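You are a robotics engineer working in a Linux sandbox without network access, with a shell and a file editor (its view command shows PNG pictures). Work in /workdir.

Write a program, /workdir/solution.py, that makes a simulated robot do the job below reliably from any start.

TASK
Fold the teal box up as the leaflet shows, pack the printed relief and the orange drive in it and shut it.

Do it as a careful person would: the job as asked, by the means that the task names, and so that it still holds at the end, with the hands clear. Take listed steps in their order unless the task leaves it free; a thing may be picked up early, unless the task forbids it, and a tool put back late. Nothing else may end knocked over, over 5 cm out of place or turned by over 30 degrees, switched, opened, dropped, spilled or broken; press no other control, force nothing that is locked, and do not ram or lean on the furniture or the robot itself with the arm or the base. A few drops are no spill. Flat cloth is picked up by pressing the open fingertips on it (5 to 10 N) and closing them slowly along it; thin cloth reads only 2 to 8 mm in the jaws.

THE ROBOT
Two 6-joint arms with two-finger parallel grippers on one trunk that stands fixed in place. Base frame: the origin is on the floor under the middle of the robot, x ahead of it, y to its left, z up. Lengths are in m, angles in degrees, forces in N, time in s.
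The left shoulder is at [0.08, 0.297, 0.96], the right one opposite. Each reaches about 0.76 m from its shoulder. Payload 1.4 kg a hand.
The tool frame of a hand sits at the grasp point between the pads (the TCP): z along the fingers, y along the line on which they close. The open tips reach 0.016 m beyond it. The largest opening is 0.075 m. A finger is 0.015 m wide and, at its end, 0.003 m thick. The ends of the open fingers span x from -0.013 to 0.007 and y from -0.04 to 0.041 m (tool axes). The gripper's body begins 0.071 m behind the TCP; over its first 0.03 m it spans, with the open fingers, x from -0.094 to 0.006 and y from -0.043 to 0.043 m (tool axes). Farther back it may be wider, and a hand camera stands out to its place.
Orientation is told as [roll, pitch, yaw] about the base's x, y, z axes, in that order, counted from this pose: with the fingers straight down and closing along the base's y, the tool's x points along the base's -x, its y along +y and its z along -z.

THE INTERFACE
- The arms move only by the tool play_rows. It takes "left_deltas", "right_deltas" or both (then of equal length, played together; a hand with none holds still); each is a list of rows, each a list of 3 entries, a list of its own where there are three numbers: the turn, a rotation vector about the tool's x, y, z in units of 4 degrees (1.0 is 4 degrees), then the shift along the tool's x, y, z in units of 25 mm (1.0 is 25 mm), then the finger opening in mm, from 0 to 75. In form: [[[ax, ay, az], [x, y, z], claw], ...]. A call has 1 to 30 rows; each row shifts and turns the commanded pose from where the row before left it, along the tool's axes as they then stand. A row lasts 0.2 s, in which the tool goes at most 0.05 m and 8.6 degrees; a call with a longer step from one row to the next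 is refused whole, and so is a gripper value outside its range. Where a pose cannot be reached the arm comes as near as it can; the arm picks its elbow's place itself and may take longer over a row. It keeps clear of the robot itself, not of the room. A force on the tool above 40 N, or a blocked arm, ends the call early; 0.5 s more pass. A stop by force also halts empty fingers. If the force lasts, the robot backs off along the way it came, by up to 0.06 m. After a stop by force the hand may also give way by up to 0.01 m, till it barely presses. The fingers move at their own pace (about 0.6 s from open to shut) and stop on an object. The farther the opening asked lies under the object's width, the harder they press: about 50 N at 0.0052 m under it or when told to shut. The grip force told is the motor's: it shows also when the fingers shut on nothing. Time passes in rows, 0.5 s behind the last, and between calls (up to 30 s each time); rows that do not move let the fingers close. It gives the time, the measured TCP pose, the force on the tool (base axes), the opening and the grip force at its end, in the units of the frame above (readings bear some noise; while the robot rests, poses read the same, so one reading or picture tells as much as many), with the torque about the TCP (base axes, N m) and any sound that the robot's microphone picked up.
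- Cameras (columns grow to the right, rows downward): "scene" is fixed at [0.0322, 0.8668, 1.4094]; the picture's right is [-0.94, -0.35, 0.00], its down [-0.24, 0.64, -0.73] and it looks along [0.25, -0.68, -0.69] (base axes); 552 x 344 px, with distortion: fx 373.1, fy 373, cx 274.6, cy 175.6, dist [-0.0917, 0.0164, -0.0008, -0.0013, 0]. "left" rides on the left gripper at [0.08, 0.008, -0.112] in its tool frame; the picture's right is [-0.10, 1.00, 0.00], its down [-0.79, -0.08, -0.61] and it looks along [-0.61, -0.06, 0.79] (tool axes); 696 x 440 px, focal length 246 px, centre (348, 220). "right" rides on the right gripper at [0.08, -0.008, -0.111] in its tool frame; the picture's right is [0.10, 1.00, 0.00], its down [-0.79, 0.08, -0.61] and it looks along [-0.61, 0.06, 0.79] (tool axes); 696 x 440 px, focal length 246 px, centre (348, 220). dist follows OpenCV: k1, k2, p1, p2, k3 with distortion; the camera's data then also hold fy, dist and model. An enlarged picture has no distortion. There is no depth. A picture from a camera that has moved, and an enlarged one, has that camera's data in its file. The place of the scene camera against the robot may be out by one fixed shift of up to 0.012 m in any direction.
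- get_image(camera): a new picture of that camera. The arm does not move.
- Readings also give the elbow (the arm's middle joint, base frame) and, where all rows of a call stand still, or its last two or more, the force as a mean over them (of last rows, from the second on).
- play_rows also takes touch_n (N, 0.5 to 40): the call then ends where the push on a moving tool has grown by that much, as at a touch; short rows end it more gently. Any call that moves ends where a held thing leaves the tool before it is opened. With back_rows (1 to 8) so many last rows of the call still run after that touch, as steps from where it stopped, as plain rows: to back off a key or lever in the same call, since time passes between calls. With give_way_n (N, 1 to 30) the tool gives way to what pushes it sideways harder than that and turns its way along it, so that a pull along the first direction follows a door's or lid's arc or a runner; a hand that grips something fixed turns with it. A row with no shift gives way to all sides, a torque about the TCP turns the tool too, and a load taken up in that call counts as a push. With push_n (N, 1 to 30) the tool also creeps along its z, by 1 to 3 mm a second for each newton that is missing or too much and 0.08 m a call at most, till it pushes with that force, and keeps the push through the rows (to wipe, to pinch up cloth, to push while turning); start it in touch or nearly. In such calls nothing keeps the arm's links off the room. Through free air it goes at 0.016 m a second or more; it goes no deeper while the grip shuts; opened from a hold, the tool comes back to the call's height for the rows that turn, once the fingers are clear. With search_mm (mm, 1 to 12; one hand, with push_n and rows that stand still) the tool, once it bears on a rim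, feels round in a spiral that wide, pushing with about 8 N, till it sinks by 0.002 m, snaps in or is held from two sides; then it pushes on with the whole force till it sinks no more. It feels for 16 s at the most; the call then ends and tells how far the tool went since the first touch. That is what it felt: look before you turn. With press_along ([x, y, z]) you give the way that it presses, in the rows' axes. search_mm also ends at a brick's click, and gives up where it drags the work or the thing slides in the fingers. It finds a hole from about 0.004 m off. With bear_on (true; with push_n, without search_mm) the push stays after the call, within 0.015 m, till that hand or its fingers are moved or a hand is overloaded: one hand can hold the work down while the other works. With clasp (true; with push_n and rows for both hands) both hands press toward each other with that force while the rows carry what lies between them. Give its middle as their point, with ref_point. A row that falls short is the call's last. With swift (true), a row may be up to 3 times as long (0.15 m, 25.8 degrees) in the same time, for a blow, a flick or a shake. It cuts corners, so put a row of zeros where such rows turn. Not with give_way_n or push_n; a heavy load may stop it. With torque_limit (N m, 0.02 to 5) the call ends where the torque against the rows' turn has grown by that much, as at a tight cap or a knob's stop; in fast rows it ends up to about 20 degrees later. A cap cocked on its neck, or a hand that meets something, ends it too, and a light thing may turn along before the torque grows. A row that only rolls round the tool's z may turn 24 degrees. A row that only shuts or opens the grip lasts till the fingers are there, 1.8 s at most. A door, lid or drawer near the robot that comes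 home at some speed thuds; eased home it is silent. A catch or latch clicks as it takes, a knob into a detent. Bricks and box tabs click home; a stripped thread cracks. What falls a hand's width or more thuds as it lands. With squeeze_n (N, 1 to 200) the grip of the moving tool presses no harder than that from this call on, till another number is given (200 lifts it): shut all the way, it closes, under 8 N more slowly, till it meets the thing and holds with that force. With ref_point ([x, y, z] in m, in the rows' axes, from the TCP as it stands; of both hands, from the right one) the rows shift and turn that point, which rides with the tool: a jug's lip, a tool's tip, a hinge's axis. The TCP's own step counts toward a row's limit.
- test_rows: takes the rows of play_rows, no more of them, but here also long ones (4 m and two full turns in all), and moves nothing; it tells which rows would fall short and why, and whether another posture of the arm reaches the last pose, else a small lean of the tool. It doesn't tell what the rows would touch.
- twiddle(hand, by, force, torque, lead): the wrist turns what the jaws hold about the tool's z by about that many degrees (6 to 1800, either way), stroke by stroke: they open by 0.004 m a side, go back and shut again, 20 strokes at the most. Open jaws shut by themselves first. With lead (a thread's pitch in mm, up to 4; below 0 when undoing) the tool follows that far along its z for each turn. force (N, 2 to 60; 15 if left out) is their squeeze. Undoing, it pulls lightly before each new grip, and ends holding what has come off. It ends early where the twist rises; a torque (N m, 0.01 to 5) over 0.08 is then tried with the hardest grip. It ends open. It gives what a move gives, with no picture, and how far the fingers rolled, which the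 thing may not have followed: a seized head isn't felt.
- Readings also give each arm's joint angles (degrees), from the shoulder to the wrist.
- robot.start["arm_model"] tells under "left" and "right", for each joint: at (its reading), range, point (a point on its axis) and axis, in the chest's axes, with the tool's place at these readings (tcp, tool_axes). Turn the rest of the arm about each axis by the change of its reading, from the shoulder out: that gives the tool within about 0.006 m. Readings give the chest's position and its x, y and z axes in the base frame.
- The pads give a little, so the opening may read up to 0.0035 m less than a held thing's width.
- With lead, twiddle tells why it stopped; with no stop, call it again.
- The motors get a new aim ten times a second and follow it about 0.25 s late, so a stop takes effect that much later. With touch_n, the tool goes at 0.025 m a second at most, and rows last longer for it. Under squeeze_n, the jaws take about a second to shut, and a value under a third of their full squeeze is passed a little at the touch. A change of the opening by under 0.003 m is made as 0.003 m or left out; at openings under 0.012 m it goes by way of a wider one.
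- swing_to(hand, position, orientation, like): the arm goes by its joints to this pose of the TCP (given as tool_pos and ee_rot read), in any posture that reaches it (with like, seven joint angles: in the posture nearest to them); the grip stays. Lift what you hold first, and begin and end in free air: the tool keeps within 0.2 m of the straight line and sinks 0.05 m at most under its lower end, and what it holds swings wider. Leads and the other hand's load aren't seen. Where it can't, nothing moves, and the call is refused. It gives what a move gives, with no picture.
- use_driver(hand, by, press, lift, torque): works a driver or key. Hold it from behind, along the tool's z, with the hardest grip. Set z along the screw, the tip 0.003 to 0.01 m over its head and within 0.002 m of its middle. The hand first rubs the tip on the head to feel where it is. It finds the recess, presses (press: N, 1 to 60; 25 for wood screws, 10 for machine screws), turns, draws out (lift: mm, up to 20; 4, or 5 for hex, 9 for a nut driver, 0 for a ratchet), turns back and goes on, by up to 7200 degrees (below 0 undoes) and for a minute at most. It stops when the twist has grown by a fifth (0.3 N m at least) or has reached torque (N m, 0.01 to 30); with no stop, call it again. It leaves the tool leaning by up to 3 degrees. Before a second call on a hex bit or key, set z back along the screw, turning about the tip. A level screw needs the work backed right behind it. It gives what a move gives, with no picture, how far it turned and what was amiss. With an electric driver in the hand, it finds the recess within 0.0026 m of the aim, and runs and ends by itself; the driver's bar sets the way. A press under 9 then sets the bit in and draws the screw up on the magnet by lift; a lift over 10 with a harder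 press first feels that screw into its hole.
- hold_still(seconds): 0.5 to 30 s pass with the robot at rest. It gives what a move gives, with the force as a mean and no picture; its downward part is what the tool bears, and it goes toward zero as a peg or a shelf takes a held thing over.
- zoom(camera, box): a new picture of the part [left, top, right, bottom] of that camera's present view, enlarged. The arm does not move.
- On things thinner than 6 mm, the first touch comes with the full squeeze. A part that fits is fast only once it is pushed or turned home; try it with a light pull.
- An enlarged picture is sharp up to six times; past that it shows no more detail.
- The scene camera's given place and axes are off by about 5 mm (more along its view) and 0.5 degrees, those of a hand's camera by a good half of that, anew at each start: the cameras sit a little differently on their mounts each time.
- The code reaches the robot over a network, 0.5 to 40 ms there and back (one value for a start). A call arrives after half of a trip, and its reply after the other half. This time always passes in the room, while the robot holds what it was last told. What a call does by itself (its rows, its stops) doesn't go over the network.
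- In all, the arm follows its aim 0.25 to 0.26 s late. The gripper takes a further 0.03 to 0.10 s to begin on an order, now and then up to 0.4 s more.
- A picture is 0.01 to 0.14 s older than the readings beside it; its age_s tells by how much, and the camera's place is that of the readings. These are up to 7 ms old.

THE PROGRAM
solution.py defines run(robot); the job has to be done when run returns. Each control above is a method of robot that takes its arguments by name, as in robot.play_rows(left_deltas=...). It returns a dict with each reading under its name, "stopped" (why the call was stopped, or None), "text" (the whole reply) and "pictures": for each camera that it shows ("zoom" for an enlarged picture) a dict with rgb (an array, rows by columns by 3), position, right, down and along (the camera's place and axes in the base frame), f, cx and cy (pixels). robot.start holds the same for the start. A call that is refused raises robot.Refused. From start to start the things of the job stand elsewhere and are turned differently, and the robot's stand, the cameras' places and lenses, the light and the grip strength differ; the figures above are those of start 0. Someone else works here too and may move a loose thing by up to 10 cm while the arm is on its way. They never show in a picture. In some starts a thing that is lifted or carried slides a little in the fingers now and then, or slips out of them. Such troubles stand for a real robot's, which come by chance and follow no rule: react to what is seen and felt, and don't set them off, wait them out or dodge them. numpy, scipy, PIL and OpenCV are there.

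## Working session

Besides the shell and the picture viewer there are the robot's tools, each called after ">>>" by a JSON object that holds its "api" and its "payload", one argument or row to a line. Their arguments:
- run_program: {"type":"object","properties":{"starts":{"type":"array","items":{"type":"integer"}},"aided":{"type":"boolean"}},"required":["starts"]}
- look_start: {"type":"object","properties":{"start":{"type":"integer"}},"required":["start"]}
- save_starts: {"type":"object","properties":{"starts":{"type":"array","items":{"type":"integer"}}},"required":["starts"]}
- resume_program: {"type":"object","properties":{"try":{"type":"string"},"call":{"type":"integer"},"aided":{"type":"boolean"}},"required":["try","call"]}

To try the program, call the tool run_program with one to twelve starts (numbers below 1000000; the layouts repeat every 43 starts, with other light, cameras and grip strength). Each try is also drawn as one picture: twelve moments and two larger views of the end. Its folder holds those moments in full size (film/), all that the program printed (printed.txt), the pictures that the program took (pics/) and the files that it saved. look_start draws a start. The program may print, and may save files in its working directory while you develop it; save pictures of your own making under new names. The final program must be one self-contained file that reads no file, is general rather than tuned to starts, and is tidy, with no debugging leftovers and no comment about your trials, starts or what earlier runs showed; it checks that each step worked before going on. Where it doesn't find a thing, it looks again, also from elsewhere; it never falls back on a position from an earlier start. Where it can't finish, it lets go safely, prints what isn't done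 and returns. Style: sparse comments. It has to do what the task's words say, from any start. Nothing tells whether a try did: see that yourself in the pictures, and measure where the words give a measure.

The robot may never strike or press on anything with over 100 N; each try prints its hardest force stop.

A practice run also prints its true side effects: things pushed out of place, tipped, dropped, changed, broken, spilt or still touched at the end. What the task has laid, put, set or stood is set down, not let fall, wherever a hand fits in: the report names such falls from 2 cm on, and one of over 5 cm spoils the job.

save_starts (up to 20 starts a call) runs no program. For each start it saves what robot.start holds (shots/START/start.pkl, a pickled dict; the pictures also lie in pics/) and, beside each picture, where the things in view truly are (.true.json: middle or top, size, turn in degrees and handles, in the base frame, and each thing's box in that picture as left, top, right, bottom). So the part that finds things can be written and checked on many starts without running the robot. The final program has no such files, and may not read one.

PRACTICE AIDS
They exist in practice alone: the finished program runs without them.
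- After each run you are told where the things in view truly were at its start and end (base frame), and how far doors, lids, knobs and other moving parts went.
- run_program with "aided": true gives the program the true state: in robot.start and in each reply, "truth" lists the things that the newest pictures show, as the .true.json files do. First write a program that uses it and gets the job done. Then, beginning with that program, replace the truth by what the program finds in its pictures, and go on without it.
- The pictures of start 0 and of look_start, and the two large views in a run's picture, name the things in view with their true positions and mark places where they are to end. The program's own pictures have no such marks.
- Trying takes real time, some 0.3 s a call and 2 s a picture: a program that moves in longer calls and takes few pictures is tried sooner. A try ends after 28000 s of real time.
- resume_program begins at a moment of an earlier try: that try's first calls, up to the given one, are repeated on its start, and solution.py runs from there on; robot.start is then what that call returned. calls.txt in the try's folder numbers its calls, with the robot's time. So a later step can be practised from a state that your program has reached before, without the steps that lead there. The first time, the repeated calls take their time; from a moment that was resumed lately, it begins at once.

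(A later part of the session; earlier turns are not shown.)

```bash
cd /workdir && cat src/g_fold.py src/h_front.py src/f_stage.py
```

```text
from f_stage import *


def ray(a):
    return np.array([cos(a), sin(a)])


class Folder(Stager):
    """The hand moves that bend the card."""

    def pin(self, arm, u, v, press, lean=35, roll=0, z=3):
        """Holds the card down with the shut fingertips."""
        options = [self.facing(arm, apply(self.box, [u, v, z]), lean + k, 0, -roll * arm.side) for k in (0, -5, 5, -10, 10, -15, 15, -20)]
        T = next((T for T in options if arm.margin(aim(T, 0, -press * Z), raised(T, 90)) > 4), options[0])
        self.travel(arm, raised(T, 90), 0)
        self.go(arm, raised(T, 10))
        self.settle(arm, 3)
        self.go(arm, raised(T, -3), aim(T, 0, -press * Z), pace=4)

    def land(self, c, d, roll, height, gap=75):
        self.go(c.arm, c.tips(-d, height, roll, gap))
        self.settle(c.arm)
        self.go(c.arm, c.tips(-d, 7, roll, gap), pace=9)

    def let_go(self, c, d, roll):
        gap = c.arm.opening
        way = ((roll, 10, 20, 12), (roll, 20, 35, 10), (roll - 4, 65, 70, 8), (roll / 2, 75, 75, 6))
        self.go(c.arm, *[c.tips(-d, 3, r, min(gap + wide, 75), (0, -force), shut=min(gap + wider, 75)) for r, wide, wider, force in way],
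                c.tips(-d, 4, 7, 75, (0, -2)), c.tips(-d, 12, 0, 75))

    def catch(self, c, length, attempt, d=17, press=23):
        """Lifts a flat flap by friction on its edge, with the outer tip just down on the table."""
        arm, origin, gap = c.arm, c.origin, length + d
        squeeze, drop = ((16, 2.2), (14, 2.7), (17, 1.8), (13, 3.1))[attempt % 4]
        tilt = -atan2(drop, gap + 6)
        self.land(c, d, tilt, 14, gap + 6)
        self.go(arm, *[c.tips(-d, 3, tilt, gap + 6, (0, -force)) for force in (0, 5, press)], pace=2)
        inner, outer = c.where()
        c.origin = origin + (inner + [d, -3]) @ [c.way, Z]
        tilt = -atan2(2 * drop - (inner - outer)[1], gap + 3)
        self.go(arm, c.tips(-d, 3, tilt, gap + 6, (-5, -press)), *[c.tips(-d, 3, tilt, gap, (-5, -press), shut=length)] * 4, squeeze_n=squeeze)
        self.note(c, 'sq')
        c.origin = origin + (c.where()[0] + [d, -3]) @ [c.way, Z]
        self.go(arm, *[c.tips(-d, 3, roll, arm.opening, (-5, -press), shut=length) for roll in (0, 3, 6, 9, 12, 15, 18, 21, 24)])
        self.note(c, 'roll')
        self.let_go(c, d, 24)
        c.origin = origin

    def pinch(self, c, length, angle, end, seconds, press=22, top=28):
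        """Bends a flap further: one tip bears on the box, the other pad gets under the edge, the hand rolls."""
        arm, origin, d = c.arm, c.origin, min(69 - length * cos(angle), 44)
        gap = d + length * cos(angle) + 1.5 * sin(angle)

        def bear(roll, gap, shut=None, force=press):
            return c.tips(-d, 3, roll, gap, (0, -force), shut=shut)

        self.land(c, d, -1, length * sin(angle) + 12)
        self.go(arm, bear(-1, 75, force=0), bear(-1, 75, force=5), bear(-1, 75), *[bear(-1, gap, gap - 8)] * 4, pace=2, squeeze_n=5)
        self.note(c, 'sq')
        c.origin = origin + (c.where()[0] + [d, -3]) @ [c.way, Z]
        lever = d + np.clip(arm.opening - gap, -6, 6)
        height = length * sin(angle) - 1.5 - 1.5 * cos(angle) + arm.opening * sin(1)
        way = []
        for roll in (*np.linspace(2, top, 9), top):
            rise = min(lever * sin(roll) + height + 1.5 * cos(roll), 0.9 * length)
            gap = lever * cos(roll) + np.sqrt(length ** 2 - rise ** 2) + 1.5 * sin(angle) - 1 - 2.5 * roll / top
            way.append(bear(roll, min(gap, arm.opening), gap))
        self.go(arm, *way, squeeze_n=14)
        self.note(c, 'roll')
        if rise > 0.82 * length:
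            last = (lever * sin(end) + 1.5) / sin(end - top) - 2
            self.go(arm, *[bear(top, g) for g in np.linspace(gap, min(last, gap), 7)], squeeze_n=20)
            self.note(c, 'over')
        self.hold(seconds if rise > 0.82 * length else 2)
        self.let_go(c, d, top)
        c.origin = origin

    def overfold(self, c, length, angle, end, seconds, press=18):
        """Closes the jaws over a standing flap, to lay it in past the upright."""
        edge = length * cos(angle) + 1.5
        d = min(68 - edge, 56)

        def bear(roll, gap, force=press):
            return c.tips(-d, 3, roll, gap, (0, -force))

        self.land(c, d, 0, length + 10)
        self.go(c.arm, bear(0, 75, 0), bear(0, 75), pace=2, squeeze_n=30)
        path = []
        for a in np.linspace(93, end, int((end - 93) / 7) + 2):
            s, z = 0.72 * length * ray(a) + 1.5 * ray(a - 90) + [d, -1.5]
            roll = min(a - 88, 28, atan2(z, s))
            path.append((roll, (d * sin(a) + 1.5 + 1.5 * cos(a)) / sin(a - roll)))
        self.go(c.arm, *[bear(0, gap) for gap in np.arange(d + edge, d + 3, -5)], *[bear(*k) for k in path])
        self.note(c, 'overfold')
        self.hold(seconds)
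        self.go(c.arm, *[bear(roll, gap + 6, 10) for roll, gap in path[:2:-2]], bear(8, 70, 8), c.tips(-d, 8, 0, 75))

    def crease(self, name):
        """The crease of a flap that one hand can raise, and the flap's length."""
        s = -1 if name[-1] == '-' else 1
        at, way, flip, length = {'side': ([81.5 * s, 30], [s, 0], s, 41.8), 'wing': ([77.1 * s, 221], [s, 0], -s, 33.5),
                                 'flap': ([0, 292.5], [0, 1], 1, 32)}[name[:4]]
        return Crease(self, self.left, at, way, flip), length

    def flap_need(self, name):
        c, length = self.crease(name)
        way = [c.tips(length - 69, 3, -3, 75, (0, -22)), c.tips(-44, 3, 28, 50, (0, -22))]
        return c.arm, way, c.origin + (length + 14) * c.way + np.outer([-15, 15], np.cross(Z, c.way))

    def raise_flap(self, name, wanted, enough, end, seconds):
        """Bends a flap again and again until it stays up."""
        (c, length), folds = self.crease(name), 0
        self.angles.setdefault(name, 0)
        self.lift(c.arm, 70)
        self.travel(c.arm, c.tips(-45, 75, 0, 75))
        self.look(c.arm, (name, 0, 110))
        for attempt in range(14):
            angle = self.angles[name]
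            if angle >= (enough if folds else wanted) or folds == 4:
                break
            if angle < 6:
                self.catch(c, length, attempt)
            elif angle < 48:
                self.pinch(c, length, angle, min(end, 135), seconds)
            else:
                self.overfold(c, length, angle, min(end + 4 * folds * (end > 150), 170), min(seconds * (1 + folds), 25))
                folds += 1
            self.go(c.arm, raised(c.arm.goal, 45), c.tips(-45, 75, 0, 75))
            self.look(c.arm, (name, 0, 110))
        if self.angles[name] < enough - 4:
            raise Trouble('the %s does not stay up' % name.strip('+-'))

    def push_ear(self, arm, su, sv, angle, end, seconds, r=36):
        """Sweeps an ear inward with the shut fingers."""
        side, v = self.angle('side+' if su > 0 else 'side-'), sv * Y
        up, inward = su * cos(side) * X + sin(side) * Z, cos(side) * Z - su * sin(side) * X
        hinge = np.array([81.5 * su, 83.2 * sv, 1.5]) + 14 * up

        def at(a, lean, back=0):
            p = apply(self.box, hinge + r * (cos(a) * v + sin(a) * inward) + (6 + back) * (sin(a) * v - cos(a) * inward))
            return self.facing(arm, p, lean, -np.clip(wrap(sv * 90 + flat(self.box)[2] - arm.bearing(p)), -104, 104))

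        lean = next((k for k in (0, 8, 16, 24, 32) if arm.margin(*[at(a, k) for a in (angle, 90, end)]) > 5), 40)
        start = at(angle, lean, 16 + 34 * cos(angle) * max(su * (inv(self.box) @ at(0, lean))[0, 0], 0))
        self.travel(arm, raised(start, 60), 0)
        self.go(arm, start)
        self.settle(arm, 2.5)
        self.go(arm, *[at(a, lean) for a in np.linspace(angle, end, int((end - angle) / 10) + 2)])
        self.note(None, 'ear %d' % lean)
        self.hold(seconds)
        self.go(arm, *[at(a, lean) for a in np.linspace(end, 60, 6)], raised(at(60, lean), 85))

    def fold_ears(self, sv, wanted, end, seconds):
        arm = self.left if sv > 0 else self.right
        helper, names = self.other(arm), [('back ear' if sv > 0 else 'front ear') + k for k in '+-']
        self.lift(arm, 120)
        self.park(arm)
        self.pin(helper, 0, -105 * sv, 12)
        for su, name in zip((1, -1), names):
            for attempt in range(3):
                if self.angle(name) < wanted:
                    self.push_ear(arm, su, sv, self.angle(name), min(end + 5 * attempt, 170), seconds * (1 + attempt))
                    self.look(arm, (name, 0, 120))
        self.lift(helper, 100)
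        if min(map(self.angle, names)) < wanted - 8:
            raise Trouble('an ear does not stay in')
from g_fold import *


def combinations(**ranges):
    return [dict(zip(ranges, values)) for values in itertools.product(*ranges.values())]


def on_front(front, top, inner, r, off=0):
    """A point of the inner wall, r from its hinge, across the front crease."""
    return [0, 1.5] + 42.9 * ray(front) + 6.8 * ray(front + top) + r * ray(front + top + inner) + off * ray(front + top + inner - 90)


class Builder(Folder):
    """Raises the front wall and rolls the inner wall over the ears."""

    def front_need(self, lean=12):
        c = Crease(self, self.right, [0, -86.6], [0, -1], -1, lean)
        way = [c.tips(-45, 72, -35, 52), c.tips(-7, 10, 0, 10, (0, -20)), c.tips(-7, 80, 0, 0), c.tips(105, 4, -45, 0)]
        return c.arm, way, corners((-15, 15), (-190,), (0,))

    def poke(self, c, length=90):
        """Catches the flat edge on a fingertip and lifts it."""
        def tip(s, z, force=(0, 0)):
            return c.tips(s, z, -12, 25, force, outer=True)

        self.go(c.arm, tip(length + 15, 60), tip(length + 9, 9))
        self.settle(c.arm)
        self.go(c.arm, tip(length + 7, 0.5), tip(length + 6, 0.5, (-1, -4)), tip(length, 0.5, (-4, -4)),
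                *[tip(length, 0.5, (-10, -4))] * 2, pace=3)
        self.note(c, 'edge')
        self.go(c.arm, *[tip((length - t / 10) * cos(t), 0.5 + length * sin(t), 2 * ray(t + 90) - 7 * ray(t))
                         for t in (2, 5, 10, 15, 20, 25, 30)], pace=9)
        self.note(c, 'arc')
        self.hold(2)
        self.go(c.arm, tip(82, 52), tip(110, 70), c.tips(85, 95, -35, 52), pace=15)

    def rise(self, c):
        """Gets the shut fingers under the lifted edge and swings the wall up."""
        s, z = on_front(*map(self.angle, ('front', 'top', 'inner')), 40.3)
        first = max(s - min(z - 3, 22), 40)

        def tip(p, force=(0, 0)):
            return c.tips(*p, -45, 0, force)

        self.go(c.arm, tip((max(s, 65) + 30, 70)), tip((max(s, 65) + 25, 40)), tip((max(s, 65) + 15, 4)))
        self.settle(c.arm)
        self.go(c.arm, tip((first, 4)), *[tip([0, 1.5] + np.interp(t, [10, 45, 90], [first, min(first, 60), 40]) * ray(t), 2 * ray(t + 90))
                                         for t in (10, 20, 30, 40, 50, 60, 70, 80, 92)], pace=8)
        self.note(c, 'rise')
        self.hold(3)
        self.go(c.arm, tip((30, 35)), tip((60, 40)), tip((85, 60)), c.tips(85, 95, -35, 52))

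    def roll_over(self, c):
        """Presses the inner wall down on the ears, rocks them home, and pinches the two walls together."""
        arm = c.arm
        self.go(arm, c.tips(62, 70, -35, 52))
        self.settle(arm)
        self.go(arm, c.tips(20, 72, -35, 52), c.tips(-15, 72, -35, 52, (-2, 0)), pace=10)
        self.note(c, 'a')
        self.go(arm, c.tips(-32, 62, -35, 52, (-3, -2)), c.tips(-42, 46, -35, 52, (-3, -5)), pace=6)
        self.note(c, 'c')
        self.angles.update({'front ear+': 103, 'front ear-': 103})
        self.look(arm, combinations(front=range(68, 104, 4), top=range(30, 100, 12), inner=(15,)))
        upright = c.where()[0, 0] + 0.75 * (self.angle('front') - 90)
        for out in (9, 0, 9, 0, 9, 1):
            way, lead = 1 if out > 4 else -1, 0
            for attempt in range(5):
                s, z = c.where()[0]
                if attempt and (upright + out - s) * way < 1.5:
                    break
                lead += (upright + out - s) * (attempt > 0)
                self.go(arm, c.tips(upright + out + lead, z - 2, -35, 54, (2 if way > 0 else -5, -6)), pace=5)
            self.note(c, 'rock')
        r, foot, way = -c.where()[0, 0] - 6, np.array([2, 12]), []
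        for slope in (195, 205, 215, 230, 240, 250, 260, 270):
            span = foot - on_front(89, 85, slope - 174, r, 1.5)
            way.append(c.tips(*foot, min(atan2(span[1], span[0]), 0), norm(span), (-2, -np.interp(slope, [195, 240], [8, 6])), outer=True))
        self.go(arm, *way, pace=5, squeeze_n=35)
        self.go(arm, *[c.tips(*foot, 0, 9.8, (-1.5, -4), outer=True, shut=4)] * 4)
        self.note(c, 'clamp')
        self.go(arm, c.tips(-8, 12, 0, 9.8), *[c.tips(-18, 12, 0, 30)] * 3, c.tips(-18, 70, 0, 30), c.tips(20, 100, -20, 52))

    def seat(self, c):
        """Presses on the wall's top, so that the tabs click into their slots."""
        self.go(c.arm, *[c.tips(-6.5, 62, 0, 0)] * 2, c.tips(-6.5, 53, 0, 0))
        self.settle(c.arm)
        self.go(c.arm, *[c.tips(-6.5, 44, 0, 0, (0, -force)) for force in (0, 4, 8, 14, 20, 20)], pace=3)
        self.note(c, 'seat')
        self.go(c.arm, c.tips(-6.5, 46, 0, 0), c.tips(-6.5, 75, 0, 0), c.tips(20, 100, -20, 52))

    def fold_front(self):
        arm, hinges = self.right, ('front', 'top', 'inner')
        lean = next((k for k in (0, 6, 12) if arm.margin(*self.front_need(k)[1]) > 10), 18)
        c = Crease(self, arm, [0, -86.6], [0, -1], -1, lean)
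        self.lift(arm, 100)
        self.travel(arm, c.tips(85, 95, -35, 52))
        self.lift(self.left, 100)
        self.pin(self.left, 0, 70, 16, 18, 24)
        anywhere = combinations(front=range(0, 96, 6), top=range(0, 110, 12), inner=(0, 25, 60, 95))
        options, clicks = anywhere if 'front' in self.angles else [dict.fromkeys(hinges, 0)], self.clicks
        for _ in range(12):
            self.look(arm, options)
            front, top, inner = map(self.angle, hinges)
            if front > 80 and top + inner > 150:
                if self.clicks > clicks and top > 70:
                    self.lift(self.left, 100)
                    return
                self.seat(c)
            elif front > 33:
                self.roll_over(c)
                self.angles.update({'front ear+': 90, 'front ear-': 90, 'side+': 88, 'side-': 88})
                options = anywhere + combinations(front=(90,), top=(75, 85), inner=(95, 105))
            elif on_front(front, top, inner, 40.3)[1] > 11:
                self.rise(c)
                options = combinations(front=range(8, 66, 4), top=range(0, 80, 8), inner=(inner,))
            else:
                self.poke(c)
                options = combinations(front=range(0, 40, 3), top=range(0, 60, 6), inner=(0,))
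        raise Trouble('the front wall does not lock')
from e_things import *


class Stager(Handler):
    """Slides the box to where a step can be done. A need is a hand, its key poses, and spots that it lands on."""

    def slacks(self, B, needs):
        x, y, yaw = flat(B)
        yield min(32 - abs(y - 140), 3 * (12 - abs(yaw)))
        yield min(self.ground.room(self.card(B)) - 4, self.ground.support(apply(B, corners((-60,), (-87, 130), (0,)))))
        for _, _, spots in needs:
            yield min(self.ground.room(apply(B, spots)), self.ground.support(apply(B, spots)))
        for arm, way, _ in needs:
            for point in way:
                yield arm.margin(moved(B, point))

    def best_place(self, needs):
        best = (-np.inf, None)
        places = corners(range(335, 450, 10), (140, 122, 158), (0, 4, -4, 8, -8))
        for B in (planar(*p) for p in sorted(places, key=lambda p: norm((p - [388, 140, 0]) * [1, 2.5, 9]))):
            least = np.inf
            for slack in self.slacks(B, needs):
                least = min(least, slack)
                if least <= best[0] + 1:
                    break
            else:
                best = (least, B)
            if best[0] >= 12:
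                break
        return best

    def stage(self, *needs, within=None):
        """Meets the first need, and if it can the later ones too."""
        needs = [(arm, [moved(inv(self.box), point) for point in way], spots) for arm, way, spots in needs]
        if not within and min(self.slacks(self.box, needs[:1])) > 0:
            return
        for count in sorted({len(needs), min(len(needs), 2), 1}, reverse=True):
            slack, goal = self.best_place(needs[:count])
            if slack > 6:
                break
        for attempt in range(7):
            off = flat(goal) - flat(self.box)
            near = np.abs([off[0], off[1] / 2, 3 * wrap(off[2])]).max() < (within or 20) + 2 * attempt
            if near and min(self.slacks(self.box, needs[:count])) > min(slack - 5, 0) - attempt / 2:
                return
            self.drag(goal)
        raise Trouble('the box does not slide into place')

    def drag(self, goal, press=11):
        """Slides the box toward the goal with the left hand's open fingertips."""
        arm, hub = self.left, np.array([0, 108.0, 3])
        turn = wrap(flat(goal)[2] - flat(self.box)[2])
        start, end = apply(self.box, hub), apply(goal, hub)
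        if abs(turn) > 60:
            turn, end = self.turnabout(start, end, turn)

        def carried(t):
            B = planar(*(start + t * (end - start))[:2], flat(self.box)[2] + t * turn)
            return B @ pose(-hub * [1, 1, 0])

        steps = np.linspace(0, 1, int(max(norm(end - start) / 10, abs(turn) / 4)) + 3)
        boxes = [carried(t) for t in steps]
        self.clear(boxes[::len(boxes) // 10 + 1] + [boxes[-1], goal])
        self.park(self.right)
        # On the narrow back wall the table resists a turn least.
        options = [self.box @ pose(hub, rpy(0, -lean, yaw)) for lean in (0, 10) for yaw in (90, -90)[:1 if self.angles else 2]]
        options += [self.facing(arm, apply(self.box, [0, v, 3]), lean) for lean in (0, 12, 24, 36, 48) for v in (0, 180, 240)]
        for T in options:
            path = [B @ inv(self.box) @ T for B in boxes]
            if arm.margin(*[aim(P, 0, -press * Z) for P in path[::len(path) // 6 + 1] + path[-1:]], raised(T, 75)) > 6:
                self.box = planar(*flat(self.slide(arm, path, 75, press) @ self.box))
                self.travel(arm, self.facing(arm, apply(self.box, [0, 60, 130])), 75)
                self.look(arm, span=120 if abs(turn) > 15 else 25)
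                return
        raise Trouble('the box is out of reach')

    def turnabout(self, start, end, turn):
        """A box that lies the wrong way round first goes where it has room, then its short end swings past the far side."""
        hubs = corners(range(460, 290, -10), (end[1], end[1] - 20, end[1] + 20), (TABLE + 3,))
        hub = max(hubs, key=lambda p: min(self.ground.room(p[None]) - 235, 10) - abs(p[0] - max(end[0], self.ground.edge + 130)) / 20)
        if norm(hub - start) > 25 or self.ground.room(start[None]) < 230:
            return 0, hub
        return turn % 360, start
```

```bash
cd /workdir && cat src/e_things.py src/i_lid.py src/j_job.py
```

```text
from d_eyes import *


class Handler(Watcher):
    """Finds, shifts and carries the things to pack."""

    def __init__(self, robot):
        super().__init__(robot)
        self.things = [Thing('relief', (118, 52, 20)), Thing('drive', (95, 52, 18))]
        self.held = None

    def note(self, *words):
        pass

    def lift(self, arm, height, gap=None):
        self.go(arm, aim(arm.goal, gap), raised(arm.goal, max(TABLE + height - arm.goal[2, 3], 1)))

    def lookouts(self):
        spots = ((330, -210, 0, 0), (400, -130, 22, -35), (390, -260, 22, 35), (290, -60, -6, 0), (290, -340, -6, 0),
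                 (370, 60, 15, 0), (470, -200, 30, 0))
        return [self.facing(self.right, np.array([x, y, TABLE + 200]), lean, turn) for x, y, lean, turn in spots]

    def spy(self, thing, pic, eye, share=0.9):
        """Looks for the thing in one picture; true if it was seen clearly."""
        x, y = Ground.GRID[..., 0], Ground.GRID[..., 1]
        found = thing.find(pic, eye, (x > self.ground.edge) & (y > self.ground.end) & (x < 820) & (self.ground.field > -30))
        if found and (found[1] > share or thing.pose is None):
            thing.pose = found[2]
        self.note(None, thing, found)
        return bool(found) and found[1] > share and norm((found[2] - eye)[:3, 3]) < 520

    def search(self, things):
        arm, missing = self.right, list(things)
        self.lift(arm, 150, 75)
        for T in self.lookouts():
            if missing:
                self.travel(arm, T, 75)
                pic = self.picture(arm)
                missing = [thing for thing in missing if not self.spy(thing, pic, arm.eye())]
        for thing in missing:
            if thing.pose is None:
                raise Trouble('the %s is not to be seen' % thing.name)

    def survey(self):
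        """Maps the table and finds the things on it."""
        for T in self.lookouts()[:2]:
            self.travel(self.right, T, 75)
            self.picture(self.right)
        views, self.views = [(pic, arm.eye(q)) for pic, arm, q in self.views], []
        self.ground = Ground(views, self.box)
        self.search([thing for thing in self.things if not any(self.spy(thing, *view) for view in views[:-3:-1])])

    def locate(self, thing):
        """Takes a close look at the thing, and searches for it if it has gone."""
        arm = self.right
        for attempt in range(3):
            p = thing.pose[:3, 3]
            out = unit((p - arm.pivots[0]) * [1, 1, 0])
            views = [self.facing(arm, p - back * out + 130 * Z, lean, 25 * attempt)
                     for back, lean in ((0, 0), (-30, -8), (40, 12), (90, 25), (140, 35), (200, 40))]
            self.lift(arm, 110, 75)
            self.travel(arm, next((T for T in views if arm.margin(T) > 5), views[-1]), 75)
            if self.spy(thing, self.picture(arm), arm.eye(), 0.75):
                return
            thing.pose = None
            self.search([thing])
        raise Trouble('the %s is not to be made out' % thing.name)

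    def card(self, B=None):
        return apply(self.box if B is None else B, CARD.place(CARD.frames(self.angles), slice(None, None, 3)))

    def others(self, thing):
        return np.vstack([apply(other.pose, other.points) for other in self.things if other is not thing])

    def fits(self, thing, T, gap):
        """Whether the right hand has room at this pose."""
        arm, card = self.right, self.card()
        near = np.vstack([self.others(thing), card[card[:, 2] > TABLE + 8]])
        hand = apply(T, np.vstack(arm.shape(gap) + [[80, 0, -128]]))
        return arm.clearance(T, gap, near) > 2 and self.ground.room(hand) > 8 and hand[-1, 2] > TABLE + 45

    def grip(self, P, lean):
        return P @ pose([4 * sin(lean), 0, 6.5 + 4 * sin(lean)], rpy(0, -lean, 0))

    def grips(self, P, lean):
        """The reachable ones of the two ways to hold a thing across its width."""
        options = [self.grip(P @ pose(R=rot(Z, turn)), lean) for turn in (0, 180)]
        return [T for T in options if self.right.margin(T, raised(T, 65), T @ pose(-60 * Z)) > 7]

    def carry(self, thing, targets, leans, height):
        """Brings the thing to the first target that can be reached. None if there is none."""
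        picks = [(lean, T, gap) for gap in (75, 63) for lean in leans for T in self.grips(thing.pose, lean) if self.fits(thing, T, gap)]
        plan = next(((*pick, G) for Q in targets for pick in picks for G in self.grips(Q, pick[0]) if self.fits(thing, G, 52)), None)
        if plan is None:
            return None
        lean, T, gap, G = plan
        if self.take(thing, T, gap, lean):
            self.bring(G, lean, height)
            thing.pose = G @ inv(self.grip(np.eye(4), lean))
            self.put(G)
        return True

    def take(self, thing, T, gap, lean):
        arm, before = self.right, thing.pose
        self.travel(arm, raised(T @ pose(-60 * Z), 35), 75)
        self.go(arm, T @ pose(-60 * Z))
        if not self.spy(thing, self.picture(arm), arm.eye(), 0.55):
            return False
        dx, dy, yaw = flat(thing.pose) - flat(before)
        if np.hypot(dx, dy) > 20 or abs(wrap(yaw, 180)) > 15:
            return False
        T = pose(thing.pose[:3, 3], rot(Z, wrap(yaw, 180))) @ pose(-before[:3, 3]) @ T
        self.go(arm, aim(T @ pose(-32 * Z), gap))
        self.settle(arm)
        self.go(arm, T, T, pace=7)
        if arm.miss()[2] < 6:
            self.go(arm, aim(T, 55), *[aim(T, 40)] * 5, squeeze_n=40)
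            if 45 < arm.opening < 56:
                self.held = T, lean
                return True
        self.go(arm, *[aim(T, gap)] * 3, T @ pose(-60 * Z))
        return False

    def bring(self, G, lean, height):
        """Carries the held thing level and low to above G."""
        arm, tilt = self.right, rpy(0, -lean, 0)
        self.go(arm, raised(arm.goal, max(G[2, 3] + height - arm.goal[2, 3], 1)), pace=15)
        way = [pose([*P[:2, 3], G[2, 3] + height], rot(Z, atan2(-P[0, 1], P[1, 1])) @ tilt) for P in self.route(arm, raised(G, height))]
        self.go(arm, *way, pace=25)
        self.settle(arm)
        if not 45 < arm.opening < 56:
            raise Trouble('a thing slipped from the fingers')

    def put(self, G):
        arm = self.right
        self.go(arm, raised(G, 12), pace=10)
        if arm.miss()[2] > 9:
            raise Trouble('a thing met something on its way down')
        self.go(arm, raised(G, -3), raised(G, -3), pace=4)
        self.held = None
        self.go(arm, *[aim(raised(G, -1), 58)] * 4, raised(G, 25), pace=8)
        self.go(arm, raised(G, 70), aim(raised(G, 100), 75))

    def slide(self, arm, path, gap, press):
        """Presses on something with the fingertips and takes it along. Gives the move that they made."""
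        T, G = path[0], path[-1]
        self.travel(arm, raised(T, 75), gap)
        self.go(arm, raised(T, 10))
        self.settle(arm, 3)
        self.go(arm, raised(T, -3), aim(T, gap, -press * Z), pace=4)
        before = arm.tip()
        pulls = [0.35 * press * unit((B - A)[:3, 3] + 1e-6) * min(norm((B - A)[:3, 3]) / 4, 1) - press * Z for A, B in zip(path, path[1:])]
        self.go(arm, *[aim(P, gap, f) for P, f in zip(path, pulls[:1] + pulls)], aim(G, gap, -press * Z))
        move = arm.tip() @ inv(before)
        self.go(arm, G, raised(G, 110))
        return move

    def pull(self, thing, targets):
        """Slides a thing that can't be gripped where it lies."""
        arm, P = self.right, thing.pose

        def swept(Q):
            return min(thing.distance(pose(p, P[:3, :3]), self.others(thing)) for p in np.linspace(P, Q, 12)[2:, :3, 3])

        for Q in sorted(targets[:40], key=lambda Q: swept(Q) < 3)[:4]:
            for lean, turn in ((0, 0), (20, 0), (32, 90), (32, -90), (45, 90), (45, -90), (56, 90), (56, -90)):
                T = self.facing(arm, P[:3, 3] + (thing.size[2] + 2 * sin(lean)) * Z, lean, turn)
                steps = np.linspace(0, 1, int(norm((Q - P)[:3, 3]) / 12) + 2)
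                path = [self.facing(arm, T[:3, 3] + t * (Q - P)[:3, 3], lean, turn) for t in steps]
                if arm.margin(*[aim(K, 0, -7 * Z) for K in (T, path[-1])], raised(T, 75)) > 6 and self.fits(thing, T, 0):
                    self.slide(arm, path, 0, 7)
                    thing.pose = pose(Q[:3, 3], P[:3, :3])
                    return
        raise Trouble('the %s is out of reach' % thing.name)

    def in_way(self, thing, P, boxes, spare=0):
        """Whether a thing at P would hinder the box on its way through these poses, or the work at the last."""
        u, v, _ = np.abs(apply(inv(boxes[-1]), apply(P, thing.points))).T - spare
        if 'inner' not in self.angles and ((u < 138) & (v < 200) | (u < 55) & (v < 238)).any():
            return True
        gaps = [thing.distance(P, self.card(B)) for B in boxes]
        return min(gaps) < (spare or min(gaps[0], 3) - 4)

    def shelves(self, thing, boxes):
        """Free places on the table from which the thing can be packed, the handiest first."""
        places = sorted(corners(range(310, 520, 20), range(-400, -40, 20), (90, 50, 130)),
                        key=lambda p: norm((p - [400, -190, 90]) * [1, 1, 0.7]))
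        found, others = [], self.others(thing)
        for Q in (planar(*p) for p in places):
            P = apply(Q, thing.corners)
            if (min(self.ground.room(P) - 15, self.ground.support(P), thing.distance(Q, others) - 18) > 12
                    and not self.in_way(thing, Q, boxes, 12) and self.grips(Q, 30)):
                found.append(Q)
            if len(found) == 25:
                break
        return found

    def shift_aside(self, thing, boxes):
        targets = self.shelves(thing, boxes)
        if not targets:
            raise Trouble('there is no room for the %s' % thing.name)
        if not self.carry(thing, targets, (10, 0, 20, 30, 38), 58 if self.angles else 36):
            self.pull(thing, targets)
        self.locate(thing)

    def clear(self, boxes):
        for thing in sorted(self.things, key=lambda thing: thing.pose[0, 3]):
            if self.in_way(thing, thing.pose, boxes):
                self.park(self.left)
                self.locate(thing)
                for _ in range(4):
                    if self.in_way(thing, thing.pose, boxes):
                        self.shift_aside(thing, boxes)
from h_front import *


def on_lid(back, lid, r, off=1.5):
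    """A point of the lid, r from its hinge and `off` outside its middle, across the back crease."""
    return [0, 1.5] + 43 * ray(back) + r * ray(back + lid) + off * ray(back + lid - 90)


def ahead(p):
    """The same point across the front crease."""
    return np.array([-p[0] - 173.3, p[1]])


class Closer(Builder):
    """Swings the lid over and tucks its flap in."""

    def lid_needs(self):
        back, front = Crease(self, self.left, [42, 86.7], [0, 1], 1), Crease(self, self.right, [-18, -86.6], [0, -1], -1, 20)
        middle = corners((0,), (0,), (0,))
        return ((self.left, [back.tips(215, 30, -36, 0), back.tips(-116, 107, -36, 0)], middle),
                (self.right, [front.tips(-46, 110, 2, 65), front.tips(-20, 46, 0, 25, (0, -10))], middle))

    def steady(self):
        """Holds the box by its front wall, leaning out of the flap's way."""
        c = Crease(self, self.right, [-18, -86.6], [0, -1], -1, 10)
        self.lift(c.arm, 100)
        self.travel(c.arm, c.tips(60, 110, -35, 52))
        self.look(c.arm)
        self.go(c.arm, c.tips(-5, 70, -35, 0), c.tips(-5, 54, -35, 0))
        self.settle(c.arm)
        self.go(c.arm, *[c.tips(-5, 43, -35, 0, (0, -force)) for force in (0, 0, 2, 5, 10)], pace=4)
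        self.note(c, 'steady')

    def raise_lid(self):
        """Lifts the lid by its flap until it stays off the table."""
        c, flap = Crease(self, self.left, [0, 86.7], [0, 1], 1), self.angle('flap')

        def grip(t, r, gap, shut=None):
            roll = t + flap - 90
            return c.tips(*(on_lid(0.85 * t, 0.15 * t, 162.8, 0) + r * ray(t + flap) - gap / 2 * ray(roll)), roll, gap, shut=shut)

        self.travel(c.arm, grip(0, 85, 26))
        self.go(c.arm, grip(0, 42, 26))
        self.settle(c.arm)
        self.go(c.arm, grip(0, 16, 26), pace=12)
        self.go(c.arm, *[grip(0, 16, 3, 0)] * 4, squeeze_n=12)
        self.note(c, 'grip')
        self.go(c.arm, *[grip(t, 16, 3, 0) for t in (5, 10, 20, 30, 40, 50, 58, 65, 50, 40, 28)], pace=19)
        self.go(c.arm, *[grip(28, 16, 30)] * 3, grip(28, 55, 30), c.tips(190, 170, -10, 30))

    def swing_lid(self):
        """Pushes the lid over from behind, until the wings are between the sides."""
        c = Crease(self, self.left, [42, 86.7], [0, 1], 1)

        def behind(back, lid):
            return c.tips(*(on_lid(back, lid, 164, 4) - 30 * ray(max(back + lid, 59))), -36, 0)

        self.go(c.arm, c.tips(235, 150, -15, 0), c.tips(245, 70, -28, 0), c.tips(215, 30, -36, 0), behind(13, 0))
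        self.go(c.arm, *[behind(*k) for k in ((22, 2), (30, 4), (42, 7), (54, 9), (66, 11), (78, 12), (90, 14), (91, 25), (91, 35))], pace=15)
        self.note(c, 'upright')
        self.go(c.arm, *[behind(91, lid) for lid in (45, 55, 63)], pace=15)
        self.note(c, 'swung')
        self.angles.update({'back': 91, 'lid': 63})

    def tuck(self):
        """The right hand takes the lid over and bends the flap in; the left one backs the box."""
        c, stop = Crease(self, self.right, [-18, -86.6], [0, -1], -1, 20), Crease(self, self.left, [-18, 86.7], [0, 1], 1)
        arm = c.arm

        def on(lid, up, roll, gap, force=0):
            return c.tips(*ahead(on_lid(90.5, lid, 141, 1.5 + up)), roll, gap, (0, -force))

        def astride(slope, flap, force=0):
            knee = on_lid(90.5, slope - 90.5, 162.8, 0)
            inner = ahead(knee - 22 * ray(slope) + 5.5 * ray(slope - 90))
            span = ahead(knee + 22 * ray(slope + flap) + 2.5 * ray(slope + flap - 90)) - inner
            return c.tips(*inner, atan2(span[1], span[0]), norm(span), -force * ray(180 - slope))

        lid = min(self.angle('back', 'lid') - 91, 66)
        self.go(arm, on(lid, 16, -18, 65))
        self.look(arm, ('lid', 45, 80), span=20)
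        self.go(arm, on(lid, 16, -18, 65), on(68, 0, -18, 65), pace=10)
        self.note(c, 'take')
        self.go(stop.arm, raised(stop.arm.goal, 15), stop.tips(45, 100, -30, 0), stop.tips(35, 30, -12, 0), stop.tips(25, 6, -12, 0))
        self.settle(stop.arm)
        self.go(stop.arm, stop.tips(6, 5, -12, 0), stop.tips(6, -3, -12, 0), *[stop.tips(6, -2, -12, 0, (0, -k)) for k in (3, 8, 15)], pace=5)
        self.note(stop, 'stop')
        self.go(arm, on(68, 2, 2, 65))
        self.look(arm, ('lid', 60, 78))
        rest = bent = min(self.angle('flap'), 70)
        self.go(arm, on(68, 2, 2, 65), astride(159, rest - 12))
        for flap, force in ((102, 4), (108, 5.5), (114, 7), (120, 8.5)):
            self.go(arm, *[astride(160, a, force * (a - rest) / (flap - rest)) for a in np.linspace(bent, flap, int((flap - bent) / 7) + 2)],
                    *[astride(slope, flap, force) for slope in (160, 163, 166, 169, 171)], squeeze_n=30)
            self.note(c, 'tuck')
            if arm.miss()[2] < 6:
                self.go(arm, on(81, 4, -30, 40), on(82, 3, -15, 36), on(90, 2, 0, 30, 2), *[on(90, 0, 0, 30, 8)] * 3, pace=6)
                self.note(c, 'pressed')
                self.hold(8)
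                break
            self.go(arm, astride(166, flap, force), astride(160, flap, force))
            bent = flap
        else:
            self.go(arm, astride(159, rest - 12), on(68, 2, 2, 65))
        self.go(stop.arm, stop.tips(8, 0, -12, 0), stop.tips(16, 5, -12, 0), stop.tips(50, 60, -12, 0), stop.tips(90, 130, -12, 0))
        self.go(arm, arm.goal, raised(arm.goal, 30), on(55, 25, -10, 65), pace=10)

    def shut(self):
        left, right = self.arms
        for _ in range(5):
            slope = self.angle('back', 'lid')
            if slope > 174:
                return
            if slope < 125:
                self.steady()
                if slope < 10:
                    self.lift(left, 100)
                    self.travel(left, self.crease('flap')[0].tips(-45, 75, 0, 75))
                    self.look(left, ('flap', 30, 100))
                    self.raise_lid()
                    self.look(left, combinations(back=range(0, 45, 3), lid=(0, 6)))
                    if self.angle('back', 'lid') < 10:
                        self.lift(right, 100)
                        continue
                self.swing_lid()
                out = -self.box[:3, 1]
                self.go(right, right.goal, *[pose(k * out + h * Z) @ right.goal for k, h in ((10, 8), (50, 30), (60, 90))])
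            self.tuck()
            self.hold(3)
            self.look(right, combinations(back=(78, 84, 89), lid=range(45, 97, 3)))
        raise Trouble('the lid does not stay shut')
from i_lid import *


class Job(Closer):

    def prepare(self):
        views = self.find_box()
        self.park(self.right)
        self.calibrate(self.left, views)
        self.park(self.left)
        self.calibrate(self.right, [])
        self.survey()

    def fold_sides(self):
        names = ['side+', 'side-', 'wing+', 'wing-']
        for k, name in enumerate(names[:2]):
            if self.angle(name) < 72:
                self.stage(*map(self.flap_need, names[k:]), self.front_need(), within=None if self.angles else 10)
                self.park(self.right)
                self.raise_flap(name, 76, 72, 140, 15)

    def tuck_ears(self):
        self.stage(self.front_need())
        self.fold_ears(1, 88, 163, 4)
        self.fold_ears(-1, 65, 145, 2)

    def build_front(self):
        self.lift(self.left, 120)
        self.park(self.left)
        self.search(self.things)
        self.clear([self.box])
        self.fold_front()

    def crease_lid(self):
        self.lift(self.right, 120)
        self.park(self.right)
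        for name, *how in (('wing+', 88, 87, 161, 8), ('wing-', 88, 87, 163, 8), ('flap', 48, 48, 105, 2)):
            if self.angle(name) < how[0]:
                self.stage(self.flap_need(name), self.flap_need('wing-'), self.pack_need(), *self.lid_needs())
                self.raise_flap(name, *how)

    def slots(self):
        return [self.box @ pose([u, 2, 3], rot(Z, 90)) for u in (33, -33)]

    def pack_need(self):
        return self.right, [raised(self.grip(self.slots()[0], 35), h) for h in (0, 65)], corners((0,), (0,), (0,))

    def packed(self, thing):
        u, v, _ = np.abs(apply(inv(self.box), apply(thing.pose, thing.corners)) - [0, 2, 0]).max(0)
        return max(u, v) < 69

    def inspect(self):
        """Looks into the box from above."""
        arm = self.left
        self.lift(arm, 130)
        self.travel(arm, self.facing(arm, apply(self.box, [0, 25, 150]), -8), 75)
        self.look(arm)
        pic, inside = self.picture(arm), norm(Ground.GRID - self.box[:3, 3], axis=2) < 75
        for thing in self.things:
            found = thing.find(pic, arm.eye(), inside, 3)
            self.note(None, thing, found)
            if found:
                thing.pose = found[2]
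            elif self.packed(thing):
                thing.pose = None
        self.park(arm)
        self.search([thing for thing in self.things if thing.pose is None])

    def pack(self):
        self.stage(self.pack_need(), *self.lid_needs())
        self.inspect()
        for _ in range(12):
            loose = [thing for thing in self.things if not self.packed(thing)]
            if not loose:
                return
            thing = min(loose, key=lambda thing: thing.pose[0, 3])
            self.locate(thing)
            free = [Q for Q in self.slots() if thing.distance(Q, self.others(thing)) > 3]
            if self.carry(thing, free, (30, 35, 25, 40), 58):
                self.lift(self.right, 120)
                self.park(self.right)
                self.inspect()
            else:
                self.shift_aside(thing, [self.box])
        raise Trouble('the things are not in the box')

    def recover(self):
        """Sets down what is held, and draws both hands back."""
        for arm in self.arms[::-1]:
            try:
                arm.goal = arm.tip(arm.meant)
                if arm is self.right and self.held and arm.opening > 45:
                    self.bring(*self.held, 62)
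                    self.put(self.held[0])
                self.held = None
                self.go(arm, *[aim(arm.goal, min(arm.opening + 8, 75))] * 2, arm.goal @ pose(-55 * Z), pace=12)
                self.lift(arm, 150)
                self.park(arm)
            except Trouble as trouble:
                print('While drawing back:', trouble)

    def work(self):
        steps = [(self.prepare, 'find the box and the things'), (self.fold_sides, 'raise the sides'),
                 (self.tuck_ears, 'fold the ears in'), (self.build_front, 'roll the front wall over'),
                 (self.crease_lid, 'raise the wings and the flap'), (self.pack, 'pack the relief and the drive'),
                 (self.shut, 'shut the lid')]
        for k, (step, _) in enumerate(steps):
            for _ in range(4):
                try:
                    step()
                    break
                except Trouble as trouble:
                    print('Trouble:', trouble)
                    self.recover()
            else:
                print('Not done:', '; '.join(words for _, words in steps[k:]))
                return
        for arm in self.arms:
            self.lift(arm, 130)
            self.park(arm)
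        print('The box is folded, packed and shut.')


def run(robot):
    Job(robot).work()
```

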